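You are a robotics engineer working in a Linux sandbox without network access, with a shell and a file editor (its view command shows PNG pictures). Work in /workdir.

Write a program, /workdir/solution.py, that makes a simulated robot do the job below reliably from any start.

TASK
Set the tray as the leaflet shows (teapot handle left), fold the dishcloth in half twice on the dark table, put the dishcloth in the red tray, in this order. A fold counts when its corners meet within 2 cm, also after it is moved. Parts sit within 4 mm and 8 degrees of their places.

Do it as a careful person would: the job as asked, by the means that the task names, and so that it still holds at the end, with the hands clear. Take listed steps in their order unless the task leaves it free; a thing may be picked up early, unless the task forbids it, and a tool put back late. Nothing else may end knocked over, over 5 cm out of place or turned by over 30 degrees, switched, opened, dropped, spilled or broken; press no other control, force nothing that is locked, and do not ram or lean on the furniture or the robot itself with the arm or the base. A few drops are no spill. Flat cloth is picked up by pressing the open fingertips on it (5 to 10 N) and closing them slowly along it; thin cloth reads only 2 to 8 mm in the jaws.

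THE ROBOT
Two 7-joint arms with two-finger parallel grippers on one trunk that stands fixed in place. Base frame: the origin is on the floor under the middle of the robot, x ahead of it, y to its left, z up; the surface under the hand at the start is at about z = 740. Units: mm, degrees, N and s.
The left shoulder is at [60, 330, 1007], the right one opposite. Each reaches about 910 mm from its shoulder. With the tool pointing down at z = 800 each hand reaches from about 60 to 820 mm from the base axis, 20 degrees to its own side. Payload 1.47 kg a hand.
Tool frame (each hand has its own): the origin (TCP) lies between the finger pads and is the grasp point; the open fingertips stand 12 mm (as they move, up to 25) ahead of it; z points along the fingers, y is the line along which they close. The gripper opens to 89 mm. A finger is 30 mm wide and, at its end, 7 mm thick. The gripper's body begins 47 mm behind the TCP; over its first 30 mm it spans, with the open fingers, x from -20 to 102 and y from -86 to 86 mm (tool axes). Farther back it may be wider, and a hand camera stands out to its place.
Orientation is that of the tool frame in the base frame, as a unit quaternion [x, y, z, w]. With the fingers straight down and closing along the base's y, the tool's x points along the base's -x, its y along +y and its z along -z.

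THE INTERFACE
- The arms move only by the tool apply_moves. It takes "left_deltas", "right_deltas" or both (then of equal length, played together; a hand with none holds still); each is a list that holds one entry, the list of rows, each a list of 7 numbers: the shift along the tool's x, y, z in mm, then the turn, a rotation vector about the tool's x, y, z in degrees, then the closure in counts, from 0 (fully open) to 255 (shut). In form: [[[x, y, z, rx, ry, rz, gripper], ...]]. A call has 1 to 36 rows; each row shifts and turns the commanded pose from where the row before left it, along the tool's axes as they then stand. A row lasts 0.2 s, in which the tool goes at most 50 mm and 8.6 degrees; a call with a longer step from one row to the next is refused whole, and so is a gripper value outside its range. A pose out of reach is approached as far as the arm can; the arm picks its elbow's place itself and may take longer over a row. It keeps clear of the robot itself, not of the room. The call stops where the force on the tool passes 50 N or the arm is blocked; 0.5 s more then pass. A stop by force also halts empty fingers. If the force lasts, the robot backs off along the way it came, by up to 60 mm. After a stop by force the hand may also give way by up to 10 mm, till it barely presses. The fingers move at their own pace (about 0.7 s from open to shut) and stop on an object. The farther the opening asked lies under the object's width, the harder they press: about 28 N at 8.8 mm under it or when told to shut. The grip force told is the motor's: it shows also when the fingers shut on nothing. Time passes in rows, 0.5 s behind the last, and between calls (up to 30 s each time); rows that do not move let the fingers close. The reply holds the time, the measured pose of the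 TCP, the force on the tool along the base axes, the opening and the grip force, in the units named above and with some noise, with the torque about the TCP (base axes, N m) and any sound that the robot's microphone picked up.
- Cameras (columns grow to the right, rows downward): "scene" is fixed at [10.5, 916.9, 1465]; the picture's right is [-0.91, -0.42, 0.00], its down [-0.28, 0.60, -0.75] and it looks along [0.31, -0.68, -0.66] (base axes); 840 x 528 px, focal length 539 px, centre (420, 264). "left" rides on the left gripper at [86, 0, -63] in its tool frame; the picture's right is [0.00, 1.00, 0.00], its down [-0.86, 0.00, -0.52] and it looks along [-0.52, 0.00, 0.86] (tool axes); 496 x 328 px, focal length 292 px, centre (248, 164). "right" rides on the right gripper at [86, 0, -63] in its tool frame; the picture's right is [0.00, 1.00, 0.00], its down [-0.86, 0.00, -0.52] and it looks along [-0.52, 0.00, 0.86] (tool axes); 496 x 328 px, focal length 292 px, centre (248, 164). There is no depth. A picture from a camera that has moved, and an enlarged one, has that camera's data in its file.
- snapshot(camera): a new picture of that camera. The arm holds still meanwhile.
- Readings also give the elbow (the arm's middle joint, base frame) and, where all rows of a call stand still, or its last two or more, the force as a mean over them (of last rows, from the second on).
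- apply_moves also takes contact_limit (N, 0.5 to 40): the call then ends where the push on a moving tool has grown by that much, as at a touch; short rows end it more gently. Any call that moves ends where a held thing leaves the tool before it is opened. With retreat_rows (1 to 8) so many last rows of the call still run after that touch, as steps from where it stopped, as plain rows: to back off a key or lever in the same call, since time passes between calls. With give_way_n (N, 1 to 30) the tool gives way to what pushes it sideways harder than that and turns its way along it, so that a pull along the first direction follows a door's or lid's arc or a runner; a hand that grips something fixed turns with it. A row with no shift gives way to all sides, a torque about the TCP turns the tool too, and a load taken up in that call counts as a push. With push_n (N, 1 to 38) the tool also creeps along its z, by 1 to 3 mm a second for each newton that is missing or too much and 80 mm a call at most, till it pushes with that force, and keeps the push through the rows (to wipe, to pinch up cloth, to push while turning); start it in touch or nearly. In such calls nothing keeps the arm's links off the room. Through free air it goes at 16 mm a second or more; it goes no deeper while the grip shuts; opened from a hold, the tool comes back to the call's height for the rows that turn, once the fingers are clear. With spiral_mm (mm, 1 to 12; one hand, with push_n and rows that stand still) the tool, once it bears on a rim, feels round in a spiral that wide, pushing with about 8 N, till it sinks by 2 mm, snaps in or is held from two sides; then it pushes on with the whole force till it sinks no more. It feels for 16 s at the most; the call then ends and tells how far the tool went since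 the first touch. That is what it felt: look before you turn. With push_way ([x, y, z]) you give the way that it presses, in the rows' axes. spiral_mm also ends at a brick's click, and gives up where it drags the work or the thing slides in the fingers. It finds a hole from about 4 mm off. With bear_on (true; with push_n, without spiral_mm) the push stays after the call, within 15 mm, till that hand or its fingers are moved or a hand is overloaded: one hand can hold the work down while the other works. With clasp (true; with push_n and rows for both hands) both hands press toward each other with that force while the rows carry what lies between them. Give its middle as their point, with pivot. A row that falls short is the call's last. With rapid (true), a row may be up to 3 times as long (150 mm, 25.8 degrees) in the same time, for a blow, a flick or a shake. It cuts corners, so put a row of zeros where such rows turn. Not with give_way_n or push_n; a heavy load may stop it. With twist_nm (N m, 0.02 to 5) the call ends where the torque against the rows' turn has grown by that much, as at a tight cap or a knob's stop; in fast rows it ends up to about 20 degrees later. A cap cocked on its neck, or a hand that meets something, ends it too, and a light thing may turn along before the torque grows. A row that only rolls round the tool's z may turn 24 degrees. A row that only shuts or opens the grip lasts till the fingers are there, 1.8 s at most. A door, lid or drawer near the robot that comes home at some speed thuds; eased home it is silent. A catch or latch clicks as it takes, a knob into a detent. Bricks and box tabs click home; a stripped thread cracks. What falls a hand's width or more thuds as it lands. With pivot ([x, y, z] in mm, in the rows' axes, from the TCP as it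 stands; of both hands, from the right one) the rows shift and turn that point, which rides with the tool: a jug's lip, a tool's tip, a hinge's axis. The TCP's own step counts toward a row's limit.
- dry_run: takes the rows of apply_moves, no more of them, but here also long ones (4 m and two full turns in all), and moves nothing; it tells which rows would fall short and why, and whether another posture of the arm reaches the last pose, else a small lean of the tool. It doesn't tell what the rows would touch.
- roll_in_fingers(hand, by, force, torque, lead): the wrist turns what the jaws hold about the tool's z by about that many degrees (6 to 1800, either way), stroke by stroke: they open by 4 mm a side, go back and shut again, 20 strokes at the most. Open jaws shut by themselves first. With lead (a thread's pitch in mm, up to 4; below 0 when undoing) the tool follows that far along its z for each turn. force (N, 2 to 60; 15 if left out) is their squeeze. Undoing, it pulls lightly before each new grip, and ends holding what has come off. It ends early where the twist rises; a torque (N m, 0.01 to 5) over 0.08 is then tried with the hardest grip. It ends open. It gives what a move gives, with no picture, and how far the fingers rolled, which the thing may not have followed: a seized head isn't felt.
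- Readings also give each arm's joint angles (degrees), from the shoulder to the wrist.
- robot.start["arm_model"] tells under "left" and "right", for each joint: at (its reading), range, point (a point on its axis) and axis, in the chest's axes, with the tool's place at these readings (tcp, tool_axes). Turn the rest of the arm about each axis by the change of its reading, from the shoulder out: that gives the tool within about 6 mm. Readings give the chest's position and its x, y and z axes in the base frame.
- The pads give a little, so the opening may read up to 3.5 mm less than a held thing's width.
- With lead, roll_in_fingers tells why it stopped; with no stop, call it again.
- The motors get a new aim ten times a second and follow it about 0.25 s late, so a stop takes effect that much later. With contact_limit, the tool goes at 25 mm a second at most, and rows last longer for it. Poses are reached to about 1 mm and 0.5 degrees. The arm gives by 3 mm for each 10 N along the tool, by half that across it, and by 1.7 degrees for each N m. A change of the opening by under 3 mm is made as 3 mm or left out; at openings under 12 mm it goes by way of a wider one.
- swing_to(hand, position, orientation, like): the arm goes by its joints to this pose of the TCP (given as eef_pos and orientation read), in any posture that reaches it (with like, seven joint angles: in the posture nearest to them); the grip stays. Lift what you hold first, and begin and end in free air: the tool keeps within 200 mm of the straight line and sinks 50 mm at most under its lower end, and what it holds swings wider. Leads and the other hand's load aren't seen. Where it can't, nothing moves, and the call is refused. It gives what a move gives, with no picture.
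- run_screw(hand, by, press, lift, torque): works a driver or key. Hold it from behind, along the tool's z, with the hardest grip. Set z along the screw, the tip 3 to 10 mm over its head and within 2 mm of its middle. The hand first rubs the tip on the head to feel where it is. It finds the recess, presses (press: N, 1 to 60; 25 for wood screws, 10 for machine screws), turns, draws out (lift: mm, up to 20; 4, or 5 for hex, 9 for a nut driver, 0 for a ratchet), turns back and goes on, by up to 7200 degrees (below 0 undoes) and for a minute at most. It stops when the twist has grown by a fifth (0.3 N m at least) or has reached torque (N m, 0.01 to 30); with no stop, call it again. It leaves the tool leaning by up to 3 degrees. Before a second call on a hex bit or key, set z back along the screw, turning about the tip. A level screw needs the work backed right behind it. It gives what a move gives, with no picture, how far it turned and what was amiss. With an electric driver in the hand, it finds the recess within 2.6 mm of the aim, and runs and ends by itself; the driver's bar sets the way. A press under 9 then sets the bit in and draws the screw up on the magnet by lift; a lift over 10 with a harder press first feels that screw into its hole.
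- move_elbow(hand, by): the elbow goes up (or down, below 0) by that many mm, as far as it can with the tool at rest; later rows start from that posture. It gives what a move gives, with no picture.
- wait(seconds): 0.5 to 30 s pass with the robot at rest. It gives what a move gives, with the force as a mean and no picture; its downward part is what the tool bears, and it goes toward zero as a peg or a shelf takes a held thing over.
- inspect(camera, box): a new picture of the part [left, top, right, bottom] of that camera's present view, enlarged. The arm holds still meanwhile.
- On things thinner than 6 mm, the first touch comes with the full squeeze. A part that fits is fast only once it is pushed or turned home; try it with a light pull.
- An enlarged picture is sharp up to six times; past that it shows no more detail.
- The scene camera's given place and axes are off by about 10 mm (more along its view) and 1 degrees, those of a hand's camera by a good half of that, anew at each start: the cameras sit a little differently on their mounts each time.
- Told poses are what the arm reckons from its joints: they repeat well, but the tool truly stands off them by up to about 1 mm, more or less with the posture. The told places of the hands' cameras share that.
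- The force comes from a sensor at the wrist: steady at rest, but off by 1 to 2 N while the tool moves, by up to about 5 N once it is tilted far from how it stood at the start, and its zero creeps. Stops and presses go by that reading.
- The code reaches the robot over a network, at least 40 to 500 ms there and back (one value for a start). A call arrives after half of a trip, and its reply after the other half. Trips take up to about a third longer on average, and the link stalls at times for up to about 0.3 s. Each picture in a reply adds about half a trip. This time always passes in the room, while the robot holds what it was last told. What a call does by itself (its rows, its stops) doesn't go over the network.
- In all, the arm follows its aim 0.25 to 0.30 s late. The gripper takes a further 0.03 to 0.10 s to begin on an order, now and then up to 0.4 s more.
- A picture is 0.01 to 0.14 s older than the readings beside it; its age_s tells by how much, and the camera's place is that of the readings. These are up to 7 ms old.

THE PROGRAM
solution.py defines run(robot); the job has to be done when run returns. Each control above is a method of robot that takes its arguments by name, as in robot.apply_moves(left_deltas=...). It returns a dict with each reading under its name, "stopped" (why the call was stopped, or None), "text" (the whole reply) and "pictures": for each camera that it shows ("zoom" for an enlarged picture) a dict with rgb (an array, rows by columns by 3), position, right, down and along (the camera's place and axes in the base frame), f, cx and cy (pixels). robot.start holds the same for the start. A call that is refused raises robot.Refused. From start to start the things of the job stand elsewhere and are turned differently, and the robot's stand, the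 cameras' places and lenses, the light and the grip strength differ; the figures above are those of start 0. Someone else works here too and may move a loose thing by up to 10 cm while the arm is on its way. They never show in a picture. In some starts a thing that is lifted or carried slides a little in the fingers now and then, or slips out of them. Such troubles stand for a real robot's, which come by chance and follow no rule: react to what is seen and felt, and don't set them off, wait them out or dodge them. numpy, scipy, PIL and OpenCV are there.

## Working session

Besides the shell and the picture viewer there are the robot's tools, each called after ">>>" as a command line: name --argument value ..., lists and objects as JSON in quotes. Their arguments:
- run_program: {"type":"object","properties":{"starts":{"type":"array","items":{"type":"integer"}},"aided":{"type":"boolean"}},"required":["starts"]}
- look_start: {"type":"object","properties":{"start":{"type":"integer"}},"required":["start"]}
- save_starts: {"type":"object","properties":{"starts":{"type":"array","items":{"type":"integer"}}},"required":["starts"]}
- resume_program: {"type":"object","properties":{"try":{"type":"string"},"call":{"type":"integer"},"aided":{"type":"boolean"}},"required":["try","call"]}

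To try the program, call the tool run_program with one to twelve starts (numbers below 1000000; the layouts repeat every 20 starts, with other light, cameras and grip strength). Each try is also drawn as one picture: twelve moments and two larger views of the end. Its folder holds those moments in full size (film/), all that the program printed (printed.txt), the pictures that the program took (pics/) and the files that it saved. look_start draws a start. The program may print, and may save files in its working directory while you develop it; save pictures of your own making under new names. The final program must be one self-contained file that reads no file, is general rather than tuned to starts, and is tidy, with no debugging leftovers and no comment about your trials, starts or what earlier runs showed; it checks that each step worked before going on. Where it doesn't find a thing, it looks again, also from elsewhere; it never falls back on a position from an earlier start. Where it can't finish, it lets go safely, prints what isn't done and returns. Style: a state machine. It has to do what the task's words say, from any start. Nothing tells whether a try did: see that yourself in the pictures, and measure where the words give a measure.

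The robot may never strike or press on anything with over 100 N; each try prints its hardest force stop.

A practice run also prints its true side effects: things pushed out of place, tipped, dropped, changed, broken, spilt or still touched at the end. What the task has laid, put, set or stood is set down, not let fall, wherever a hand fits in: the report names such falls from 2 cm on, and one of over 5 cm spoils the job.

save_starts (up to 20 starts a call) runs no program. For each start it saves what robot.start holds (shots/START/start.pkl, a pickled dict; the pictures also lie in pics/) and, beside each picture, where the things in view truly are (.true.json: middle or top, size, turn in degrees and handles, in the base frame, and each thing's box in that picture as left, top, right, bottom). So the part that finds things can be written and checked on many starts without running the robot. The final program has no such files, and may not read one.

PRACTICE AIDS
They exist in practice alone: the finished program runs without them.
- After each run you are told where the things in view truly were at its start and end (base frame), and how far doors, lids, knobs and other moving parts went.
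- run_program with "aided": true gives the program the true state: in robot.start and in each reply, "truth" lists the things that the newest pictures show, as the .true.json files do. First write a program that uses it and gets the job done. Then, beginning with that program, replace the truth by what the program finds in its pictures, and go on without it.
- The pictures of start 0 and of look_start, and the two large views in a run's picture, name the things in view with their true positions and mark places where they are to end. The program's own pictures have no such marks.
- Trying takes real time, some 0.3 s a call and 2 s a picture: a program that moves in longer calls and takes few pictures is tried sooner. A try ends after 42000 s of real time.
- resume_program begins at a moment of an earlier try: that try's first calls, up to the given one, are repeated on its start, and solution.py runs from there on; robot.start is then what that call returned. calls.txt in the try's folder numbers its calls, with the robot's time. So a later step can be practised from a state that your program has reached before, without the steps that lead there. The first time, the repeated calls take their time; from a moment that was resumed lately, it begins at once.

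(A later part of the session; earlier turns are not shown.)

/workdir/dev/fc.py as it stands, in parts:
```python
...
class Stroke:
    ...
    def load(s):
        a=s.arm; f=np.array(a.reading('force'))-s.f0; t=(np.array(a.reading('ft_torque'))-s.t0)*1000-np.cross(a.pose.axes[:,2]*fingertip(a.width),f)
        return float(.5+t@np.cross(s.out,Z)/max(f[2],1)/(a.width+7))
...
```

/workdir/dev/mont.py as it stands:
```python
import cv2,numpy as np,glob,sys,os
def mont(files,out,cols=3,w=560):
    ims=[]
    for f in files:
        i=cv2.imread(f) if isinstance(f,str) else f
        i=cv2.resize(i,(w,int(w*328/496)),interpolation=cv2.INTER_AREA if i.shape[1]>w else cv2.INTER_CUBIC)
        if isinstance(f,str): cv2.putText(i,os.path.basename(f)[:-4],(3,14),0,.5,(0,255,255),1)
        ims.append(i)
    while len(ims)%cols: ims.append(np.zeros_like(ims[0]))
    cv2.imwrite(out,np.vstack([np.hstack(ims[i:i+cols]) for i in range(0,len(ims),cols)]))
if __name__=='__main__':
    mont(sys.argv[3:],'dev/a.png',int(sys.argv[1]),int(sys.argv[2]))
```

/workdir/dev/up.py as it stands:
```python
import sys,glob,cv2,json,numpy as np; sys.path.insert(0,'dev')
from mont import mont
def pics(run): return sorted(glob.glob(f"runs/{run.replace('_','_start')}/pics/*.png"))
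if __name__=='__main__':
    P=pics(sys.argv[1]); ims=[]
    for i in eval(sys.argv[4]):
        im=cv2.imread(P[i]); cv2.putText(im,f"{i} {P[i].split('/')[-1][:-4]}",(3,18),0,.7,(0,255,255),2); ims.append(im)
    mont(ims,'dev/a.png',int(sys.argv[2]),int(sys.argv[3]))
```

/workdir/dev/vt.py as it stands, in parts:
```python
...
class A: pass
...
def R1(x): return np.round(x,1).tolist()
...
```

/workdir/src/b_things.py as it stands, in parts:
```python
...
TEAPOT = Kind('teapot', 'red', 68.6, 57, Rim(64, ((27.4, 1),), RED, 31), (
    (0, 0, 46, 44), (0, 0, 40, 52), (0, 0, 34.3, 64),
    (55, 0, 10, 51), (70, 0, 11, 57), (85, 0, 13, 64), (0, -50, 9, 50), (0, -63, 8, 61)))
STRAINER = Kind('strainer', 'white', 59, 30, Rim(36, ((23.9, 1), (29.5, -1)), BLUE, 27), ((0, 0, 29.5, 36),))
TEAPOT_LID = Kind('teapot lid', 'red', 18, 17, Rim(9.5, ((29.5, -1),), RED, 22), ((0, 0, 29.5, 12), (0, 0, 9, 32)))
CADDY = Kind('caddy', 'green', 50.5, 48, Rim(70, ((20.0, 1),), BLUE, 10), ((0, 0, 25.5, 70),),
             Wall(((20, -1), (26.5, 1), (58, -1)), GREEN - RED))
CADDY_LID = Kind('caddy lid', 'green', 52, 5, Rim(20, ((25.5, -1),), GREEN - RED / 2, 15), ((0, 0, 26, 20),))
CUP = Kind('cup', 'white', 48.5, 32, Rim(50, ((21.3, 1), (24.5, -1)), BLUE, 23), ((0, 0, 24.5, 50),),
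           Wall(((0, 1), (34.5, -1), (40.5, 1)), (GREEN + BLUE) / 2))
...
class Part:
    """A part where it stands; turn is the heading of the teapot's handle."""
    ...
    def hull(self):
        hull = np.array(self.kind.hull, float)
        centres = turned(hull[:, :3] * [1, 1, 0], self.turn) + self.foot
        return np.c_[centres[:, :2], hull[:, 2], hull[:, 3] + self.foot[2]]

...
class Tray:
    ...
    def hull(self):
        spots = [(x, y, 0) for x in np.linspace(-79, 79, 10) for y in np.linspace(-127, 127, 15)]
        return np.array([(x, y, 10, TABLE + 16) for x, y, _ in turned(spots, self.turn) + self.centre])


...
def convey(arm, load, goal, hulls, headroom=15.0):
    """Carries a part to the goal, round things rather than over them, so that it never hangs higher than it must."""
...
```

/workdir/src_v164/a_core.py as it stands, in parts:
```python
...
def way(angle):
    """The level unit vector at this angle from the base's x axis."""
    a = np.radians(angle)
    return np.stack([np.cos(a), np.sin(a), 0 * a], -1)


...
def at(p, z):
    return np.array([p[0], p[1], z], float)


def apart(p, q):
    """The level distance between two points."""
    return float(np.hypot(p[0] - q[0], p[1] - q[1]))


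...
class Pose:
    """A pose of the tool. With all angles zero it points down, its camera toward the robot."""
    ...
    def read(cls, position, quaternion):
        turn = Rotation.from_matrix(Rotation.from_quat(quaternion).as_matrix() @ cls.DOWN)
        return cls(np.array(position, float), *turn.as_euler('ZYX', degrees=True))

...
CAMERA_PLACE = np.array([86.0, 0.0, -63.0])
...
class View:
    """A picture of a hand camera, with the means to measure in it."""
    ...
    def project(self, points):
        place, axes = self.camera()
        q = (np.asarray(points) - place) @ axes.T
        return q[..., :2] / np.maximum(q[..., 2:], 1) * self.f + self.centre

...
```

View /workdir/dev/a.png

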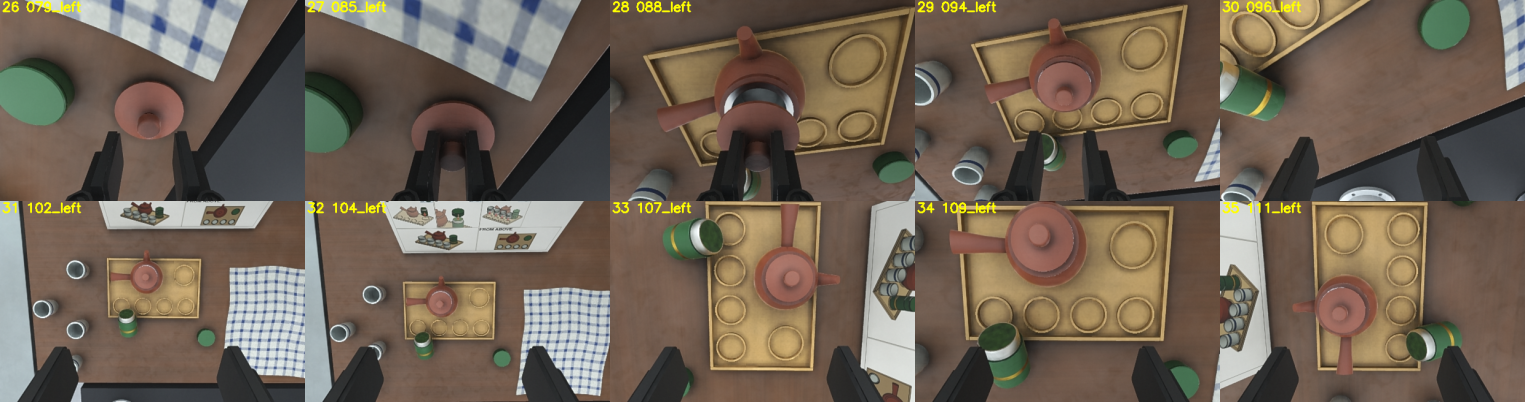

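```bash
cd /workdir && python3 dev/up.py 165_200 5 305 "range(11,26)"; sed -n 28,78p runs/165_start200/calls.txt | awk '{printf "%s:%s:%s ", $1,$2,substr($4,1,2)}'
```

```text
28:66.0:sn 29:68.0:ap 30:69.3:ap 31:70.5:ap 32:73.1:ap 33:73.5:sn 34:81.8:ap 35:82.8:ap 36:83.2:sn 37:84.9:ap 38:86.2:ap 39:88.3:ap 40:90.1:ap 41:91.9:ap 42:92.3:sn 43:97.7:ap 44:98.0:sn 45:99.6:ap 46:100.0:sn 47:102.0:ap 48:103.2:ap 49:104.4:ap 50:107.0:ap 51:107.4:sn 52:114.9:ap 53:115.2:sn 54:117.2:ap 55:120.9:ap 56:121.2:sn 57:123.2:ap 58:125.0:ap 59:125.3:sn 60:129.5:ap 61:129.8:sn 62:131.4:ap 63:131.8:sn 64:134.2:ap 65:135.5:ap 66:136.8:ap 67:139.0:ap 68:139.3:sn 69:146.4:ap 70:146.8:sn 71:148.5:ap 72:151.0:ap 73:152.6:ap 74:154.4:ap 75:154.8:sn 76:157.8:ap 77:158.1:sn 78:159.9:ap 
```

View /workdir/dev/a.png

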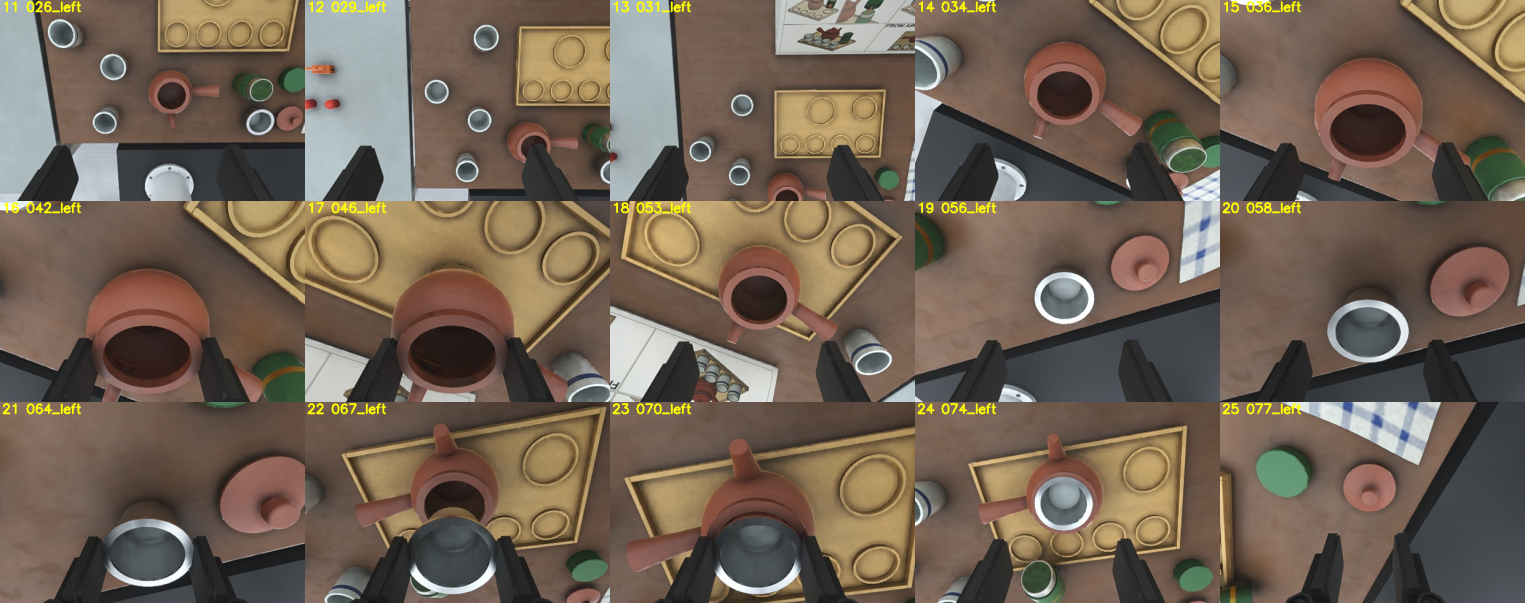

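```bash
cd /workdir && cat > dev/uv.py <<'E'
exec(open('dev/vt.py').read()); exec(open('src/e_tea.py').read())
import json
from up import pics
def upose(j):
    c=np.array([j['right'],j['down'],j['along']]); s,k=.5185,.8551
    ax=c.T@np.array([[0,1,0],[-k,0,-s],[-s,0,k]]); return Pose.read(np.array(j['position'])-ax@CAMERA_PLACE,Rotation.from_matrix(ax).as_quat())
def uview(run,i,width=89,mount=np.zeros(6)):
    f=pics(run)[i]; j=json.load(open(f[:-3]+'json')); j['rgb']=cv2.imread(f)[:,:,::-1]; a=A(); a.pose=upose(j); a.width=width; a.mount=mount; a.calibrated=True; return View(j,a)
E
python3 - <<'E'
exec(open('dev/uv.py').read())
for i in (19,21,22,30):
    p=uview('165_200',i).pose; print(i,R1(p.p),R1([p.yaw,p.pitch,p.roll]))
class FA(Arm):
    pose=uview('165_200',21).pose; width=58
    def must(self,*s,**k): self.path=s
a=FA(None,'left',(60,330,1007),None,None)
P=[Part(CADDY,at((328,168),740)),Part(CADDY_LID,at((338,66),740)),Part(TEAPOT_LID,at((247,55),740)),Part(TEAPOT,at((520,245),748),90)]+[Part(CUP,at(c,740)) for c in ((541,437),(255,472),(371,447),(432,537))]
H=np.vstack([np.zeros(4),Tray(at((485,225),740)).hull()]+[p.hull() for p in P])
convey(a,Part(STRAINER,at((249,138),740)),uview('165_200',22).pose,H)
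print([(*np.round(q.p).astype(int).tolist(),int(q.yaw),int(apart(q.p,P[0].foot))) for q in a.path])
E
```

```text
19 [249.7, 137.7, 866.1] [160.0, 0.2, -0.1]
21 [248.4, 139.0, 791.6] [160.0, 0.4, -0.0]
22 [518.5, 245.7, 882.6] [170.1, 0.3, -0.1]
30 [328.0, 166.1, 902.7] [150.3, -0.3, 0.1]
[(248, 139, 807, 159, 84), (254, 160, 807, 160, 74), (260, 180, 807, 160, 68), (266, 201, 807, 161, 69), (272, 222, 807, 161, 77), (282, 233, 807, 162, 79), (295, 238, 837, 162, 77), (307, 243, 837, 163, 77), (319, 248, 837, 163, 80), (332, 251, 837, 164, 83), (346, 251, 837, 164, 84), (361, 251, 831, 165, 88), (375, 250, 831, 165, 94), (389, 250, 831, 165, 102), (404, 249, 831, 166, 110), (418, 249, 831, 166, 120), (432, 248, 887, 167, 131), (447, 248, 887, 167, 143), (461, 247, 887, 168, 154), (475, 247, 887, 168, 167), (490, 247, 887, 169, 179), (504, 246, 887, 169, 192), (519, 246, 887, 170, 205), (519, 246, 883, 170, 205)]
```

```bash
cd /workdir && python3 - <<'E'
exec(open('dev/uv.py').read())
from mont import mont
ims=[]
for i in (16,19,20,21):
    v=uview('165_200',i); im=v.rgb[:,:,::-1].astype(np.uint8).copy()
    for c,r,hs in (((328,168),25.5,(0,23,70)),((338,66),26,(0,20)),((247,55),29.5,(9,))):
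      for h in hs: cv2.polylines(im,[v.project(at(c,740+h)+r*way(np.arange(0,360,10.))).astype(np.int32)],True,(255,0,255),1)
    ims.append(im)
mont(ims,'dev/a.png',4,380)
E
```

```text
(no output)
```

View /workdir/dev/a.png

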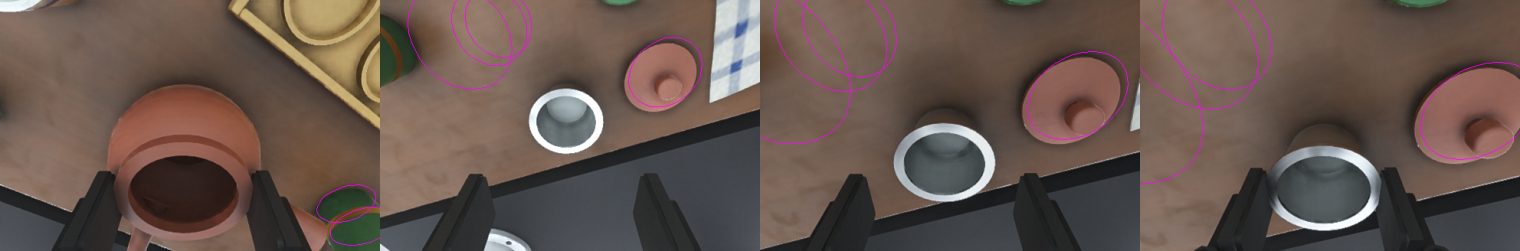

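```bash
cd /workdir && python3 - <<'E'
exec(open('dev/uv.py').read())
P=pics('165_216'); print(len(P))
print([(i,*np.round(upose(json.load(open(f[:-3]+'json'))).p).astype(int).tolist()) for i,f in enumerate(P) if i>36 and upose(json.load(open(f[:-3]+'json'))).p[2]<960 and abs(upose(json.load(open(f[:-3]+'json'))).pitch)<15])
E
```

```text
199
[(37, 434, 53, 766), (38, 626, 137, 864), (39, 627, 135, 900), (40, 583, 414, 882), (41, 583, 414, 827), (42, 583, 414, 795), (66, 500, -36, 945), (67, 513, -45, 944), (68, 528, -38, 944), (92, 458, 25, 945), (93, 460, -11, 948), (94, 471, -26, 948), (118, 389, -23, 951), (119, 402, -33, 951), (120, 417, -25, 952), (144, 426, 2, 939), (145, 413, 14, 939), (170, 389, -27, 954), (171, 402, -38, 954), (172, 418, -27, 954), (196, 424, 0, 938), (197, 412, 12, 938), (198, 352, -27, 927)]
```

```bash
cd /workdir && ls && wc -l src/*.py && cat src/a_core.py src/b_things.py
```

```text
dev
pics
runs
shots
solution.py
src
src_v101
src_v132
src_v145
src_v164
src_v92
start0
  363 src/a_core.py
  202 src/b_things.py
  282 src/c_sight.py
  336 src/d_cloth.py
  473 src/e_tea.py
  336 src/f_fold.py
   30 src/g_run.py
 2022 total
"""Sets the tea tray, folds the dishcloth twice and lays it in the red tray.

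Lengths are in mm and angles in degrees, in the robot's base frame.
"""
from collections import Counter
from contextlib import suppress
from dataclasses import dataclass, replace
from itertools import combinations_with_replacement
from typing import NamedTuple

import cv2
import numpy as np
from scipy.ndimage import gaussian_filter1d, maximum_filter1d
from scipy.optimize import least_squares
from scipy.sparse.csgraph import connected_components
from scipy.spatial.distance import cdist
from scipy.spatial.transform import Rotation

TABLE = 740.0
X, Y, Z = np.eye(3)


class Trouble(Exception):
    """A step did not go as it should. The remedy, if there is one at hand, is the state to go on with."""

    def __init__(self, what, remedy=None):
        super().__init__(what)
        self.remedy = remedy


# ---------------------------------------------------------------- geometry

def way(angle):
    """The level unit vector at this angle from the base's x axis."""
    a = np.radians(angle)
    return np.stack([np.cos(a), np.sin(a), 0 * a], -1)


def heading(v):
    return float(np.degrees(np.arctan2(v[1], v[0])))


def wrap(angle):
    return (angle + 180) % 360 - 180


def at(p, z):
    return np.array([p[0], p[1], z], float)


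def apart(p, q):
    """The level distance between two points."""
    return float(np.hypot(p[0] - q[0], p[1] - q[1]))


def unit(vectors):
    return vectors / np.linalg.norm(vectors, axis=-1, keepdims=True)


def turned(points, angle):
    return Rotation.from_euler('z', angle, degrees=True).apply(points)


@dataclass(frozen=True)
class Pose:
    """A pose of the tool. With all angles zero it points down, its camera toward the robot."""
    p: np.ndarray
    yaw: float
    pitch: float = 0.0
    roll: float = 0.0

    DOWN = np.diag([-1.0, 1.0, -1.0])

    @classmethod
    def read(cls, position, quaternion):
        turn = Rotation.from_matrix(Rotation.from_quat(quaternion).as_matrix() @ cls.DOWN)
        return cls(np.array(position, float), *turn.as_euler('ZYX', degrees=True))

    @property
    def axes(self):
        return Rotation.from_euler('ZYX', [self.yaw, self.pitch, self.roll], degrees=True).as_matrix() @ self.DOWN

    def shifted(self, by):
        return replace(self, p=self.p + by)

    def raised_to(self, z):
        return replace(self, p=at(self.p, z))

    def rolled(self, by):
        return replace(self, roll=self.roll + by)

    def to_base(self, points):
        return np.asarray(points) @ self.axes.T + self.p


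# ---------------------------------------------------------------- the hand

CAMERA_PLACE = np.array([86.0, 0.0, -63.0])
CAMERA_AIM = np.array([-0.385, 0.0, 0.923])     # toward the middle of what the fingers leave in sight
OPEN = 89.0


def fingertip(width):
    """How far the fingertips stand ahead of the TCP at this opening."""
    return float(np.interp(width, [0, 8, 19, 37, 54, 72, 89], [24.8, 25.5, 25.7, 24.8, 22.7, 18.7, 12.7]))


def tips_at(point, width, yaw, pitch=0.0, roll=0.0):
    """The pose that brings the middle of the fingertips to this point."""
    pose = Pose(np.asarray(point, float), yaw, pitch, roll)
    return pose.shifted(-pose.axes[:, 2] * fingertip(width))


def camera_at(target, distance, yaw, pitch, roll=0.0):
    """The pose from which the hand camera looks at the target."""
    pose = Pose(np.asarray(target, float), yaw, pitch, roll)
    return pose.shifted(-pose.axes @ (CAMERA_PLACE + CAMERA_AIM * distance))


def finger_points(width):
    """Points on the outside of the finger on the tool's +y side."""
    return np.array([(x, width / 2 + y, fingertip(width) - back)
                     for back, thick in ((0, 8), (18, 17), (38, 30), (55, 40))
                     for x in (-15, 0, 15) for y in (0, thick)], float)


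def hand_points(width):
    """Points on the outside of fingers, gripper body, camera and wrist, in the tool frame."""
    finger = finger_points(width)
    body = [(x, y, z) for z in (-47, -90) for x in np.linspace(-30, 102, 5) for y in np.linspace(-86, 86, 7)
            if abs(y) < 60 or x < 40]
    wrist = [65 * way(a) + z * Z for a in range(0, 360, 45) for z in (-130, -190, -250)]
    return np.vstack([finger, finger * [1, -1, 1], body, wrist])


class Step(NamedTuple):
    """One leg of a move: the pose and the opening to reach (None keeps them), in so many rows at least."""
    pose: Pose = None
    width: float = None
    rows: int = 1


class Arm:
    """One arm: its readings, its reach and the correction of its camera's mount."""

    def __init__(self, rig, name, shoulder, rest, rest_joints):
        self.rig, self.name = rig, name
        self.shoulder, self.rest, self.rest_joints = np.array(shoulder, float), rest, rest_joints
        self.asked = OPEN
        self.mount, self.calibrated = np.zeros(6), False

    def reading(self, key):
        return self.rig.reply[f'{self.name}_{key}']

    @property
    def pose(self):
        return Pose.read(self.reading('eef_pos'), self.reading('orientation'))

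    @property
    def width(self):
        return self.reading('gripper_width')

    def polar(self, pose):
        """Bearing and distance of the wrist from the shoulder, and the hand's turn against the bearing."""
        wrist = pose.p - 247 * pose.axes[:, 2] - self.shoulder
        return heading(wrist), float(np.hypot(*wrist[:2])), (pose.yaw - heading(wrist)) % 360

    def reaches(self, pose):
        _, radius, turn = self.polar(pose)
        rise = pose.p[2] - 247 * pose.axes[2, 2] - self.shoulder[2]
        return radius > 170 and 232 < np.hypot(radius, rise) < 685 and 30 <= turn <= 330

    def between(self, start, end, share):
        """The pose part way along a straight move; the wrist never turns through its stop."""
        (a, _, turn_a), (b, _, turn_b) = self.polar(start), self.polar(end)
        return Pose(start.p + (end.p - start.p) * share, start.yaw + (b + turn_b - a - turn_a) * share,
                    start.pitch + (end.pitch - start.pitch) * share, start.roll + (end.roll - start.roll) * share)

    def route(self, start, end, legs=6):
        """Poses from start to end that keep the wrist away from the shoulder's axis."""
        poses = [self.between(start, end, k / legs) for k in range(1, legs)]
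        least = min(245, self.polar(start)[1], self.polar(end)[1])
        return [q.shifted(way(self.polar(q)[0]) * max(0, least - self.polar(q)[1])) for q in poses] + [end]

    def move(self, *steps, **options):
        return self.rig.move({self: steps}, **options)

    def must(self, *steps, **options):
        self.rig.must({self: steps}, **options)

    def settle(self, pose):
        """Takes out what is left of the error at the end of a move."""
        for _ in range(2):
            if np.linalg.norm(self.pose.p - pose.p) > 0.5:
                self.move(pose, hold=1)

    def vantage(self, target, distance, yaw, slant=0.0):
        """The pose in reach from which the camera looks down on the target most nearly at this slant."""
        leans = sorted(((p, r) for p in range(-24, 25, 8) for r in range(-32, 33, 8)), key=lambda v: np.hypot(*v))
        for turn in (0, 30, -30, 60, -60):
            for pitch, roll in leans:
                pose = camera_at(target, distance, yaw + turn, 23 - slant + pitch, roll)
                if self.reaches(pose):
                    return pose
        return None

    def go_to_rest(self):
        """Swings the empty hand, from free air, into the rest posture."""
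        robot = self.rig.robot
        try:
            self.rig.reply = robot.swing_to(hand=self.name, position=self.rest.p.tolist(), like=self.rest_joints,
                                            orientation=Rotation.from_matrix(self.rest.axes).as_quat().tolist())
        except robot.Refused:
            self.move(*self.route(self.pose, self.rest))

    def look(self):
        reply = self.rig.robot.snapshot(camera=self.name)
        return View(reply['pictures'][self.name], self)


class Rig:
    """Both arms, and the moves that they make."""

    def __init__(self, robot):
        self.robot, self.reply = robot, robot.start
        self.left = Arm(self, 'left', (60, 330, 1007), Pose(np.array([420.0, 420, 1020]), 180),
                        [-14, -21, 0, 129, 0, 72, -14])
        self.right = Arm(self, 'right', (60, -330, 1007), Pose(np.array([400.0, -520, 1020]), 150),
                         [-29, -17, 0, 126, 0, 71, 1])

    def rest(self):
        for arm in (self.right, self.left):
            arm.go_to_rest()

    def move(self, paths, pace=45.0, hold=0, **options):
        """Runs the arms' steps side by side, pace mm a row. Returns why the move stopped, if it did."""
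        paths = {arm: [s if isinstance(s, Step) else Step(s) for s in steps] for arm, steps in paths.items()}
        poses = {arm: arm.pose for arm in paths}
        rows = {arm: [] for arm in paths}
        for steps in zip(*paths.values()):
            count = max(self._rows_needed(arm, poses[arm], step, pace) for arm, step in zip(paths, steps))
            for arm, step in zip(paths, steps):
                rows[arm] += self._rows(arm, poses[arm], step, count)
                poses[arm] = step.pose or poses[arm]
                arm.asked = arm.asked if step.width is None else step.width
        for arm in paths:
            rows[arm] += self._rows(arm, poses[arm], Step(), hold)
        for first in range(0, len(rows[arm]), 36):
            self.reply = self.robot.apply_moves(
                **{f'{arm.name}_deltas': [rows[arm][first:first + 36]] for arm in paths}, **options)
            if self.reply['stopped']:
                return self.reply['stopped']
        if 'push_n' not in options and any(np.linalg.norm(arm.pose.p - poses[arm].p) > 12 for arm in paths):
            return 'the move fell short'
        return None

    def must(self, paths, **options):
        """A move that has to run to its end."""
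        stop = self.move(paths, **options)
        if stop:
            raise Trouble(f'a move did not get through ({stop})')

    @staticmethod
    def _rows_needed(arm, start, step, pace):
        end = arm.between(start, step.pose or start, 1)
        turn = np.hypot(end.yaw - start.yaw, abs(end.pitch - start.pitch) + abs(end.roll - start.roll))
        return int(max(step.rows, np.ceil(np.linalg.norm(end.p - start.p) / pace), np.ceil(turn / 8)))

    @staticmethod
    def _rows(arm, start, step, count):
        rows, last = [], start
        for k in range(1, count + 1):
            pose = arm.between(start, step.pose or start, k / count)
            width = arm.asked if step.width is None else arm.asked + (step.width - arm.asked) * k / count
            turn = Rotation.from_matrix(last.axes.T @ pose.axes).as_rotvec(degrees=True)
            closure = float(np.clip((OPEN - width) * 255 / OPEN, 0, 255))
            rows.append([*((pose.p - last.p) @ last.axes).tolist(), *turn.tolist(), closure])
            last = pose
        return rows


# ---------------------------------------------------------------- pictures

class View:
    """A picture of a hand camera, with the means to measure in it."""

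    def __init__(self, picture, arm):
        self.arm, self.pose, self.width = arm, arm.pose, arm.width
        self.rgb = np.asarray(picture['rgb'], np.float32)
        self.told_place = np.array(picture['position'], float)
        self.told_axes = np.array([picture['right'], picture['down'], picture['along']], float)
        self.f, self.centre = picture['f'], np.array([picture['cx'] - 0.5, picture['cy'] - 0.5])
        self.clear = np.ones(self.rgb.shape[:2], np.uint8)
        for side in (1, -1):
            finger = self.project(self.pose.to_base(finger_points(self.width) * [1, side, 1]))
            cv2.fillConvexPoly(self.clear, cv2.convexHull(finger.astype(np.int32)), 0)
        self.clear = cv2.erode(self.clear, np.ones((9, 9), np.uint8))

    def camera(self, mount=None):
        mount = self.arm.mount if mount is None else mount
        return (self.told_place + mount[:3] @ self.told_axes,
                Rotation.from_rotvec(mount[3:], degrees=True).as_matrix().T @ self.told_axes)

    def project(self, points):
        place, axes = self.camera()
        q = (np.asarray(points) - place) @ axes.T
        return q[..., :2] / np.maximum(q[..., 2:], 1) * self.f + self.centre

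    def onto(self, pixels, z, mount=None):
        """Where the rays of these pixels meet the level z."""
        place, axes = self.camera(mount)
        rays = (np.asarray(pixels) - self.centre) / self.f @ axes[:2] + axes[2]
        return place + rays * ((z - place[2]) / rays[..., 2])[..., None]

    def colours(self, points):
        """The colours seen at a grid of points, and which of the points are in sight."""
        pixels = self.project(points).astype(np.float32)
        return (cv2.remap(self.rgb, pixels, None, cv2.INTER_LINEAR, borderMode=cv2.BORDER_REPLICATE),
                cv2.remap(self.clear, pixels, None, cv2.INTER_NEAREST) > 0)


class Plan:
    """A view redrawn from above, true to scale at the level of its centre. Rows run along x, columns along y."""

    def __init__(self, view, centre, half, scale=1.0):
        self.origin, self.scale = np.asarray(centre, float) - [half, half, 0], scale
        count = int(2 * half / scale) + 1
        self.rgb, self.seen = view.colours(self.place(np.indices((count, count)).transpose(1, 2, 0)))

    def place(self, cells):
        return self.origin + np.asarray(cells) @ np.eye(2, 3) * self.scale

    def cell(self, points):
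        return np.rint((np.asarray(points) - self.origin)[..., :2] / self.scale).astype(int)

    def blur(self, image, size):
        return cv2.GaussianBlur(np.asarray(image, np.float32), (0, 0), size / self.scale)

    def disc(self, radius):
        size = 2 * int(radius / self.scale) + 1
        return cv2.getStructuringElement(cv2.MORPH_ELLIPSE, (size, size))

    def peaks(self, image, least, spacing):
        """The cells where the image has a peak higher than least."""
        return np.argwhere((image >= cv2.dilate(image, self.disc(spacing))) & (image > least))


def calibrate(arm, sightings):
    """Fits the camera's mount so that all views agree.

    A sighting is a view with the ids, pixels and height of some marks.
    """
    ids = np.concatenate([s[1] for s in sightings])
    count = np.maximum(np.bincount(ids), 1)

    def misfit(mount):
        spots = np.vstack([view.onto(pixels, z, mount) for view, _, pixels, z in sightings])
        return np.concatenate([spots[:, k] - (np.bincount(ids, spots[:, k]) / count)[ids] for k in (0, 1)]
                              + [mount[:3] * 0.03, mount[3:] * 0.35])

    fit = least_squares(misfit, arm.mount, loss='soft_l1', f_scale=0.4)
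    if np.median(abs(fit.fun)) < 0.4 and abs(fit.x[:3]).max() < 40 and abs(fit.x[3:]).max() < 4:
        arm.mount, arm.calibrated = fit.x, True


# ---------------------------------------------------------------- the tea things

RED, GREEN, BLUE = np.eye(3)


class Rim(NamedTuple):
    """A level circle that the cameras measure."""
    height: float       # above the foot
    edges: tuple        # radius of each edge, and +1 or -1 as it gets lighter or darker outward
    tone: np.ndarray    # the colour in which the edges show
    face: float         # a radius at which the thing's own colour shows


class Wall(NamedTuple):
    """The side of a part that can lie on it."""
    edges: tuple        # height of each edge round it, and +1 or -1 as it gets lighter or darker upward
    tone: np.ndarray    # the colour in which these edges and its outline show


@dataclass(frozen=True, eq=False)
class Kind:
    """The shape of a round part. Heights count from its foot."""
    name: str
    colour: str
    width: float        # across the place where it is gripped
    grip: float         # height of the fingertips in that grip
    rim: Rim
    hull: tuple         # upright cylinders (x, y, radius, top) that enclose it
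    wall: Wall = None

    @property
    def top(self):
        return max(c[3] for c in self.hull)


TEAPOT = Kind('teapot', 'red', 68.6, 57, Rim(64, ((27.4, 1),), RED, 31), (
    (0, 0, 46, 44), (0, 0, 40, 52), (0, 0, 34.3, 64),
    (55, 0, 10, 51), (70, 0, 11, 57), (85, 0, 13, 64), (0, -50, 9, 50), (0, -63, 8, 61)))
STRAINER = Kind('strainer', 'white', 59, 30, Rim(36, ((23.9, 1), (29.5, -1)), BLUE, 27), ((0, 0, 29.5, 36),))
TEAPOT_LID = Kind('teapot lid', 'red', 18, 17, Rim(9.5, ((29.5, -1),), RED, 22), ((0, 0, 29.5, 12), (0, 0, 9, 32)))
CADDY = Kind('caddy', 'green', 50.5, 48, Rim(70, ((20.0, 1),), BLUE, 10), ((0, 0, 25.5, 70),),
             Wall(((20, -1), (26.5, 1), (58, -1)), GREEN - RED))
CADDY_LID = Kind('caddy lid', 'green', 52, 5, Rim(20, ((25.5, -1),), GREEN - RED / 2, 15), ((0, 0, 26, 20),))
CUP = Kind('cup', 'white', 48.5, 32, Rim(50, ((21.3, 1), (24.5, -1)), BLUE, 23), ((0, 0, 24.5, 50),),
           Wall(((0, 1), (34.5, -1), (40.5, 1)), (GREEN + BLUE) / 2))

TRAY_HALF = np.array([87.0, 135.0])
TRAY_FLOOR, RING_TOP = TABLE + 8, TABLE + 12.4
RINGS = np.array([(34, 20, 34.2), (40, -88.2, 28.7),                    # x, y and radius on the tray
                  (-52.3, 96, 23.7), (-52.3, 32, 23.7), (-52.3, -32, 23.7), (-52.3, -96, 23.7)])


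@dataclass(eq=False)
class Part:
    """A part where it stands; turn is the heading of the teapot's handle."""
    kind: Kind
    foot: np.ndarray
    turn: float = 0.0
    placed: bool = False

    def hull(self):
        hull = np.array(self.kind.hull, float)
        centres = turned(hull[:, :3] * [1, 1, 0], self.turn) + self.foot
        return np.c_[centres[:, :2], hull[:, 2], hull[:, 3] + self.foot[2]]

    def underside(self):
        """Points that bound the part from below while it is carried."""
        return np.array([at(c, self.foot[2]) + c[2] * way(a) for c in self.hull() for a in range(0, 360, 30)])


@dataclass
class Tray:
    centre: np.ndarray
    turn: float = 0.0

    def ring(self, index):
        return self.centre + turned(at(RINGS[index], RING_TOP - TABLE), self.turn)

    def hull(self):
        spots = [(x, y, 0) for x in np.linspace(-79, 79, 10) for y in np.linspace(-127, 127, 15)]
        return np.array([(x, y, 10, TABLE + 16) for x, y, _ in turned(spots, self.turn) + self.centre])


class Leaflet(NamedTuple):
    """The leaflet on its stand, which leans back from its foot."""
    foot: np.ndarray
    turn: float

    def hull(self):
        grid = np.array([(x, y, 0) for x in np.linspace(6, 196, 11) for y in np.linspace(-212, 212, 21)])
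        tops = TABLE + np.minimum(grid[:, 0] + 16, 196) * 1.4
        return np.c_[(turned(grid, self.turn) + self.foot)[:, :2], np.full(len(grid), 14), tops]

    def foot_near(self, point):
        along = way(self.turn + 90)
        return self.foot + along * np.clip((point - self.foot) @ along, -190, 190)


def clearance(points, hulls):
    """The least gap between the points and the upright cylinders."""
    beside = np.linalg.norm(points[:, None, :2] - hulls[:, :2], axis=2) - hulls[:, 2]
    return float(np.maximum(beside, points[:, None, 2] - hulls[:, 3]).min())


def opening_for(kind):
    return min(kind.width + 16, 84)


def hand_gap(pose, width, hulls):
    """The room round a hand at this pose; the fingers may come nearer to things than the rest."""
    points = pose.to_base(hand_points(width))
    fingers = 2 * len(finger_points(width))
    return min(clearance(points[:fingers], hulls), clearance(points[fingers:], hulls) / 2,
               (points[fingers:, 2].min() - TABLE) / 2)


def grasp_pose(part, yaw, pitch):
    return tips_at(part.foot + Z * part.kind.grip, part.kind.width, yaw, pitch)


class Grasp(NamedTuple):
    """The hand's yaws for taking a part and for setting it down, and its pitch."""
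    take: float
    put: float
    pitch: float


def plan_grasp(arm, part, goal, hulls):
    """The grasp with the most room round the hand, where the part stands and where it is to stand."""
    def merit(thing, yaw, pitch, width):
        pose = grasp_pose(thing, yaw, pitch)
        if not (arm.reaches(pose) and arm.reaches(pose.shifted(Z * 90))):
            return -1e3
        return min(hand_gap(pose, width, hulls), 14) - abs(arm.polar(pose)[2] - 180) / 100

    if part.kind is TEAPOT:
        offsets = [side + skew for side in (90, 270) for skew in range(-30, 31, 15)]
        takes, puts = np.add(offsets, part.turn), np.add(offsets, goal.turn)
    else:
        takes = puts = np.arange(0, 360, 10.0)
    best = None
    for pitch in (0, 10, -10, 20, -20, 30):
        take = np.array([merit(part, yaw, pitch, opening_for(part.kind)) for yaw in takes])
        put = np.array([merit(goal, yaw, pitch, part.kind.width + 8) for yaw in puts])
        score = np.minimum.outer(take, put) + np.add.outer(take, put) / 4 - abs(pitch) / 3
        if part.kind is TEAPOT:
            score = np.where(np.eye(len(takes)), score, -1e4)
        i, j = np.unravel_index(score.argmax(), score.shape)
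        if best is None or score[i, j] > best[0]:
            best = score[i, j], min(take[i], put[j]), takes[i], puts[j], pitch
        if best[0] > 18 - (abs(pitch) + 10) / 3:
            break
    if best[1] < -3:
        raise Trouble(f'there is no room or reach to move the {part.kind.name}')
    return Grasp(*best[2:])


def travel(arm, goal, hulls, width):
    """Takes the empty hand up, across and down to the goal."""
    start, points = arm.pose, hand_points(max(arm.width, width))
    for height in np.arange(min(start.p[2], goal.p[2]), TABLE + 340, 15).tolist() + [TABLE + 340]:
        ends = [q.raised_to(max(height, q.p[2])) for q in (start, goal)]
        if all(clearance(q.to_base(points), hulls) > 18 for q in arm.route(*ends, 18)[:-1]):
            break
    arm.must(ends[0], *[Step(q, width) for q in arm.route(*ends)], goal, pace=40, hold=1)


def convey(arm, load, goal, hulls, headroom=15.0):
    """Carries a part to the goal, round things rather than over them, so that it never hangs higher than it must."""
    start = arm.pose
    points = np.vstack([hand_points(arm.width), (load.underside() - start.p) @ start.axes])
    lowest = start.p[2] - load.foot[2] + TABLE + headroom
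    direct = [q.raised_to(lowest) for q in [start] + arm.route(start, goal, int(apart(start.p, goal.p) / 16) + 4)]
    aside = way(heading(goal.p - start.p) + 90)

    def lift(pose):
        spots = pose.to_base(points)
        over = cdist(spots[:, :2], hulls[:, :2]) < hulls[:, 2] + 10
        return ((hulls[:, 3] + max(headroom, 23) - spots[:, 2:]) * over).max()

    def detour(where, by):
        bends = np.interp(np.linspace(0, 1, len(direct)), [0, where - 0.1, where + 0.1, 1], [0, by, by, 0])
        poses = [q.shifted(aside * bend) for q, bend in zip(direct, bends)]
        if by and not all(arm.reaches(q) and arm.polar(q)[1] > 220 for q in poses[1:-1]):
            return np.inf, poses
        lifts = maximum_filter1d([lift(q) for q in poses], 3)
        legs = np.linalg.norm(np.diff([q.p for q in poses], axis=0), axis=1)
        return legs @ (15 + np.minimum(lifts[1:], 50)) ** 2, [q.shifted(Z * up) for q, up in zip(poses, lifts)]

    ways = [detour(0.5, 0)] + [detour(where, by) for where in (0.3, 0.5, 0.7) for by in (-120, -75, -35, 35, 75, 120)]
    arm.must(*min(ways, key=lambda w: w[0])[1], goal, pace=20, hold=1)


def look_at(arm, target, distance, yaw, hulls, slant=0.0):
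    """A picture of the target from above, or None where the arm has no such pose."""
    pose = arm.vantage(target, distance, yaw, slant)
    if pose is None or clearance(pose.to_base(hand_points(OPEN)), hulls) < 20:
        return None
    travel(arm, pose, hulls, OPEN)
    return arm.look()
```

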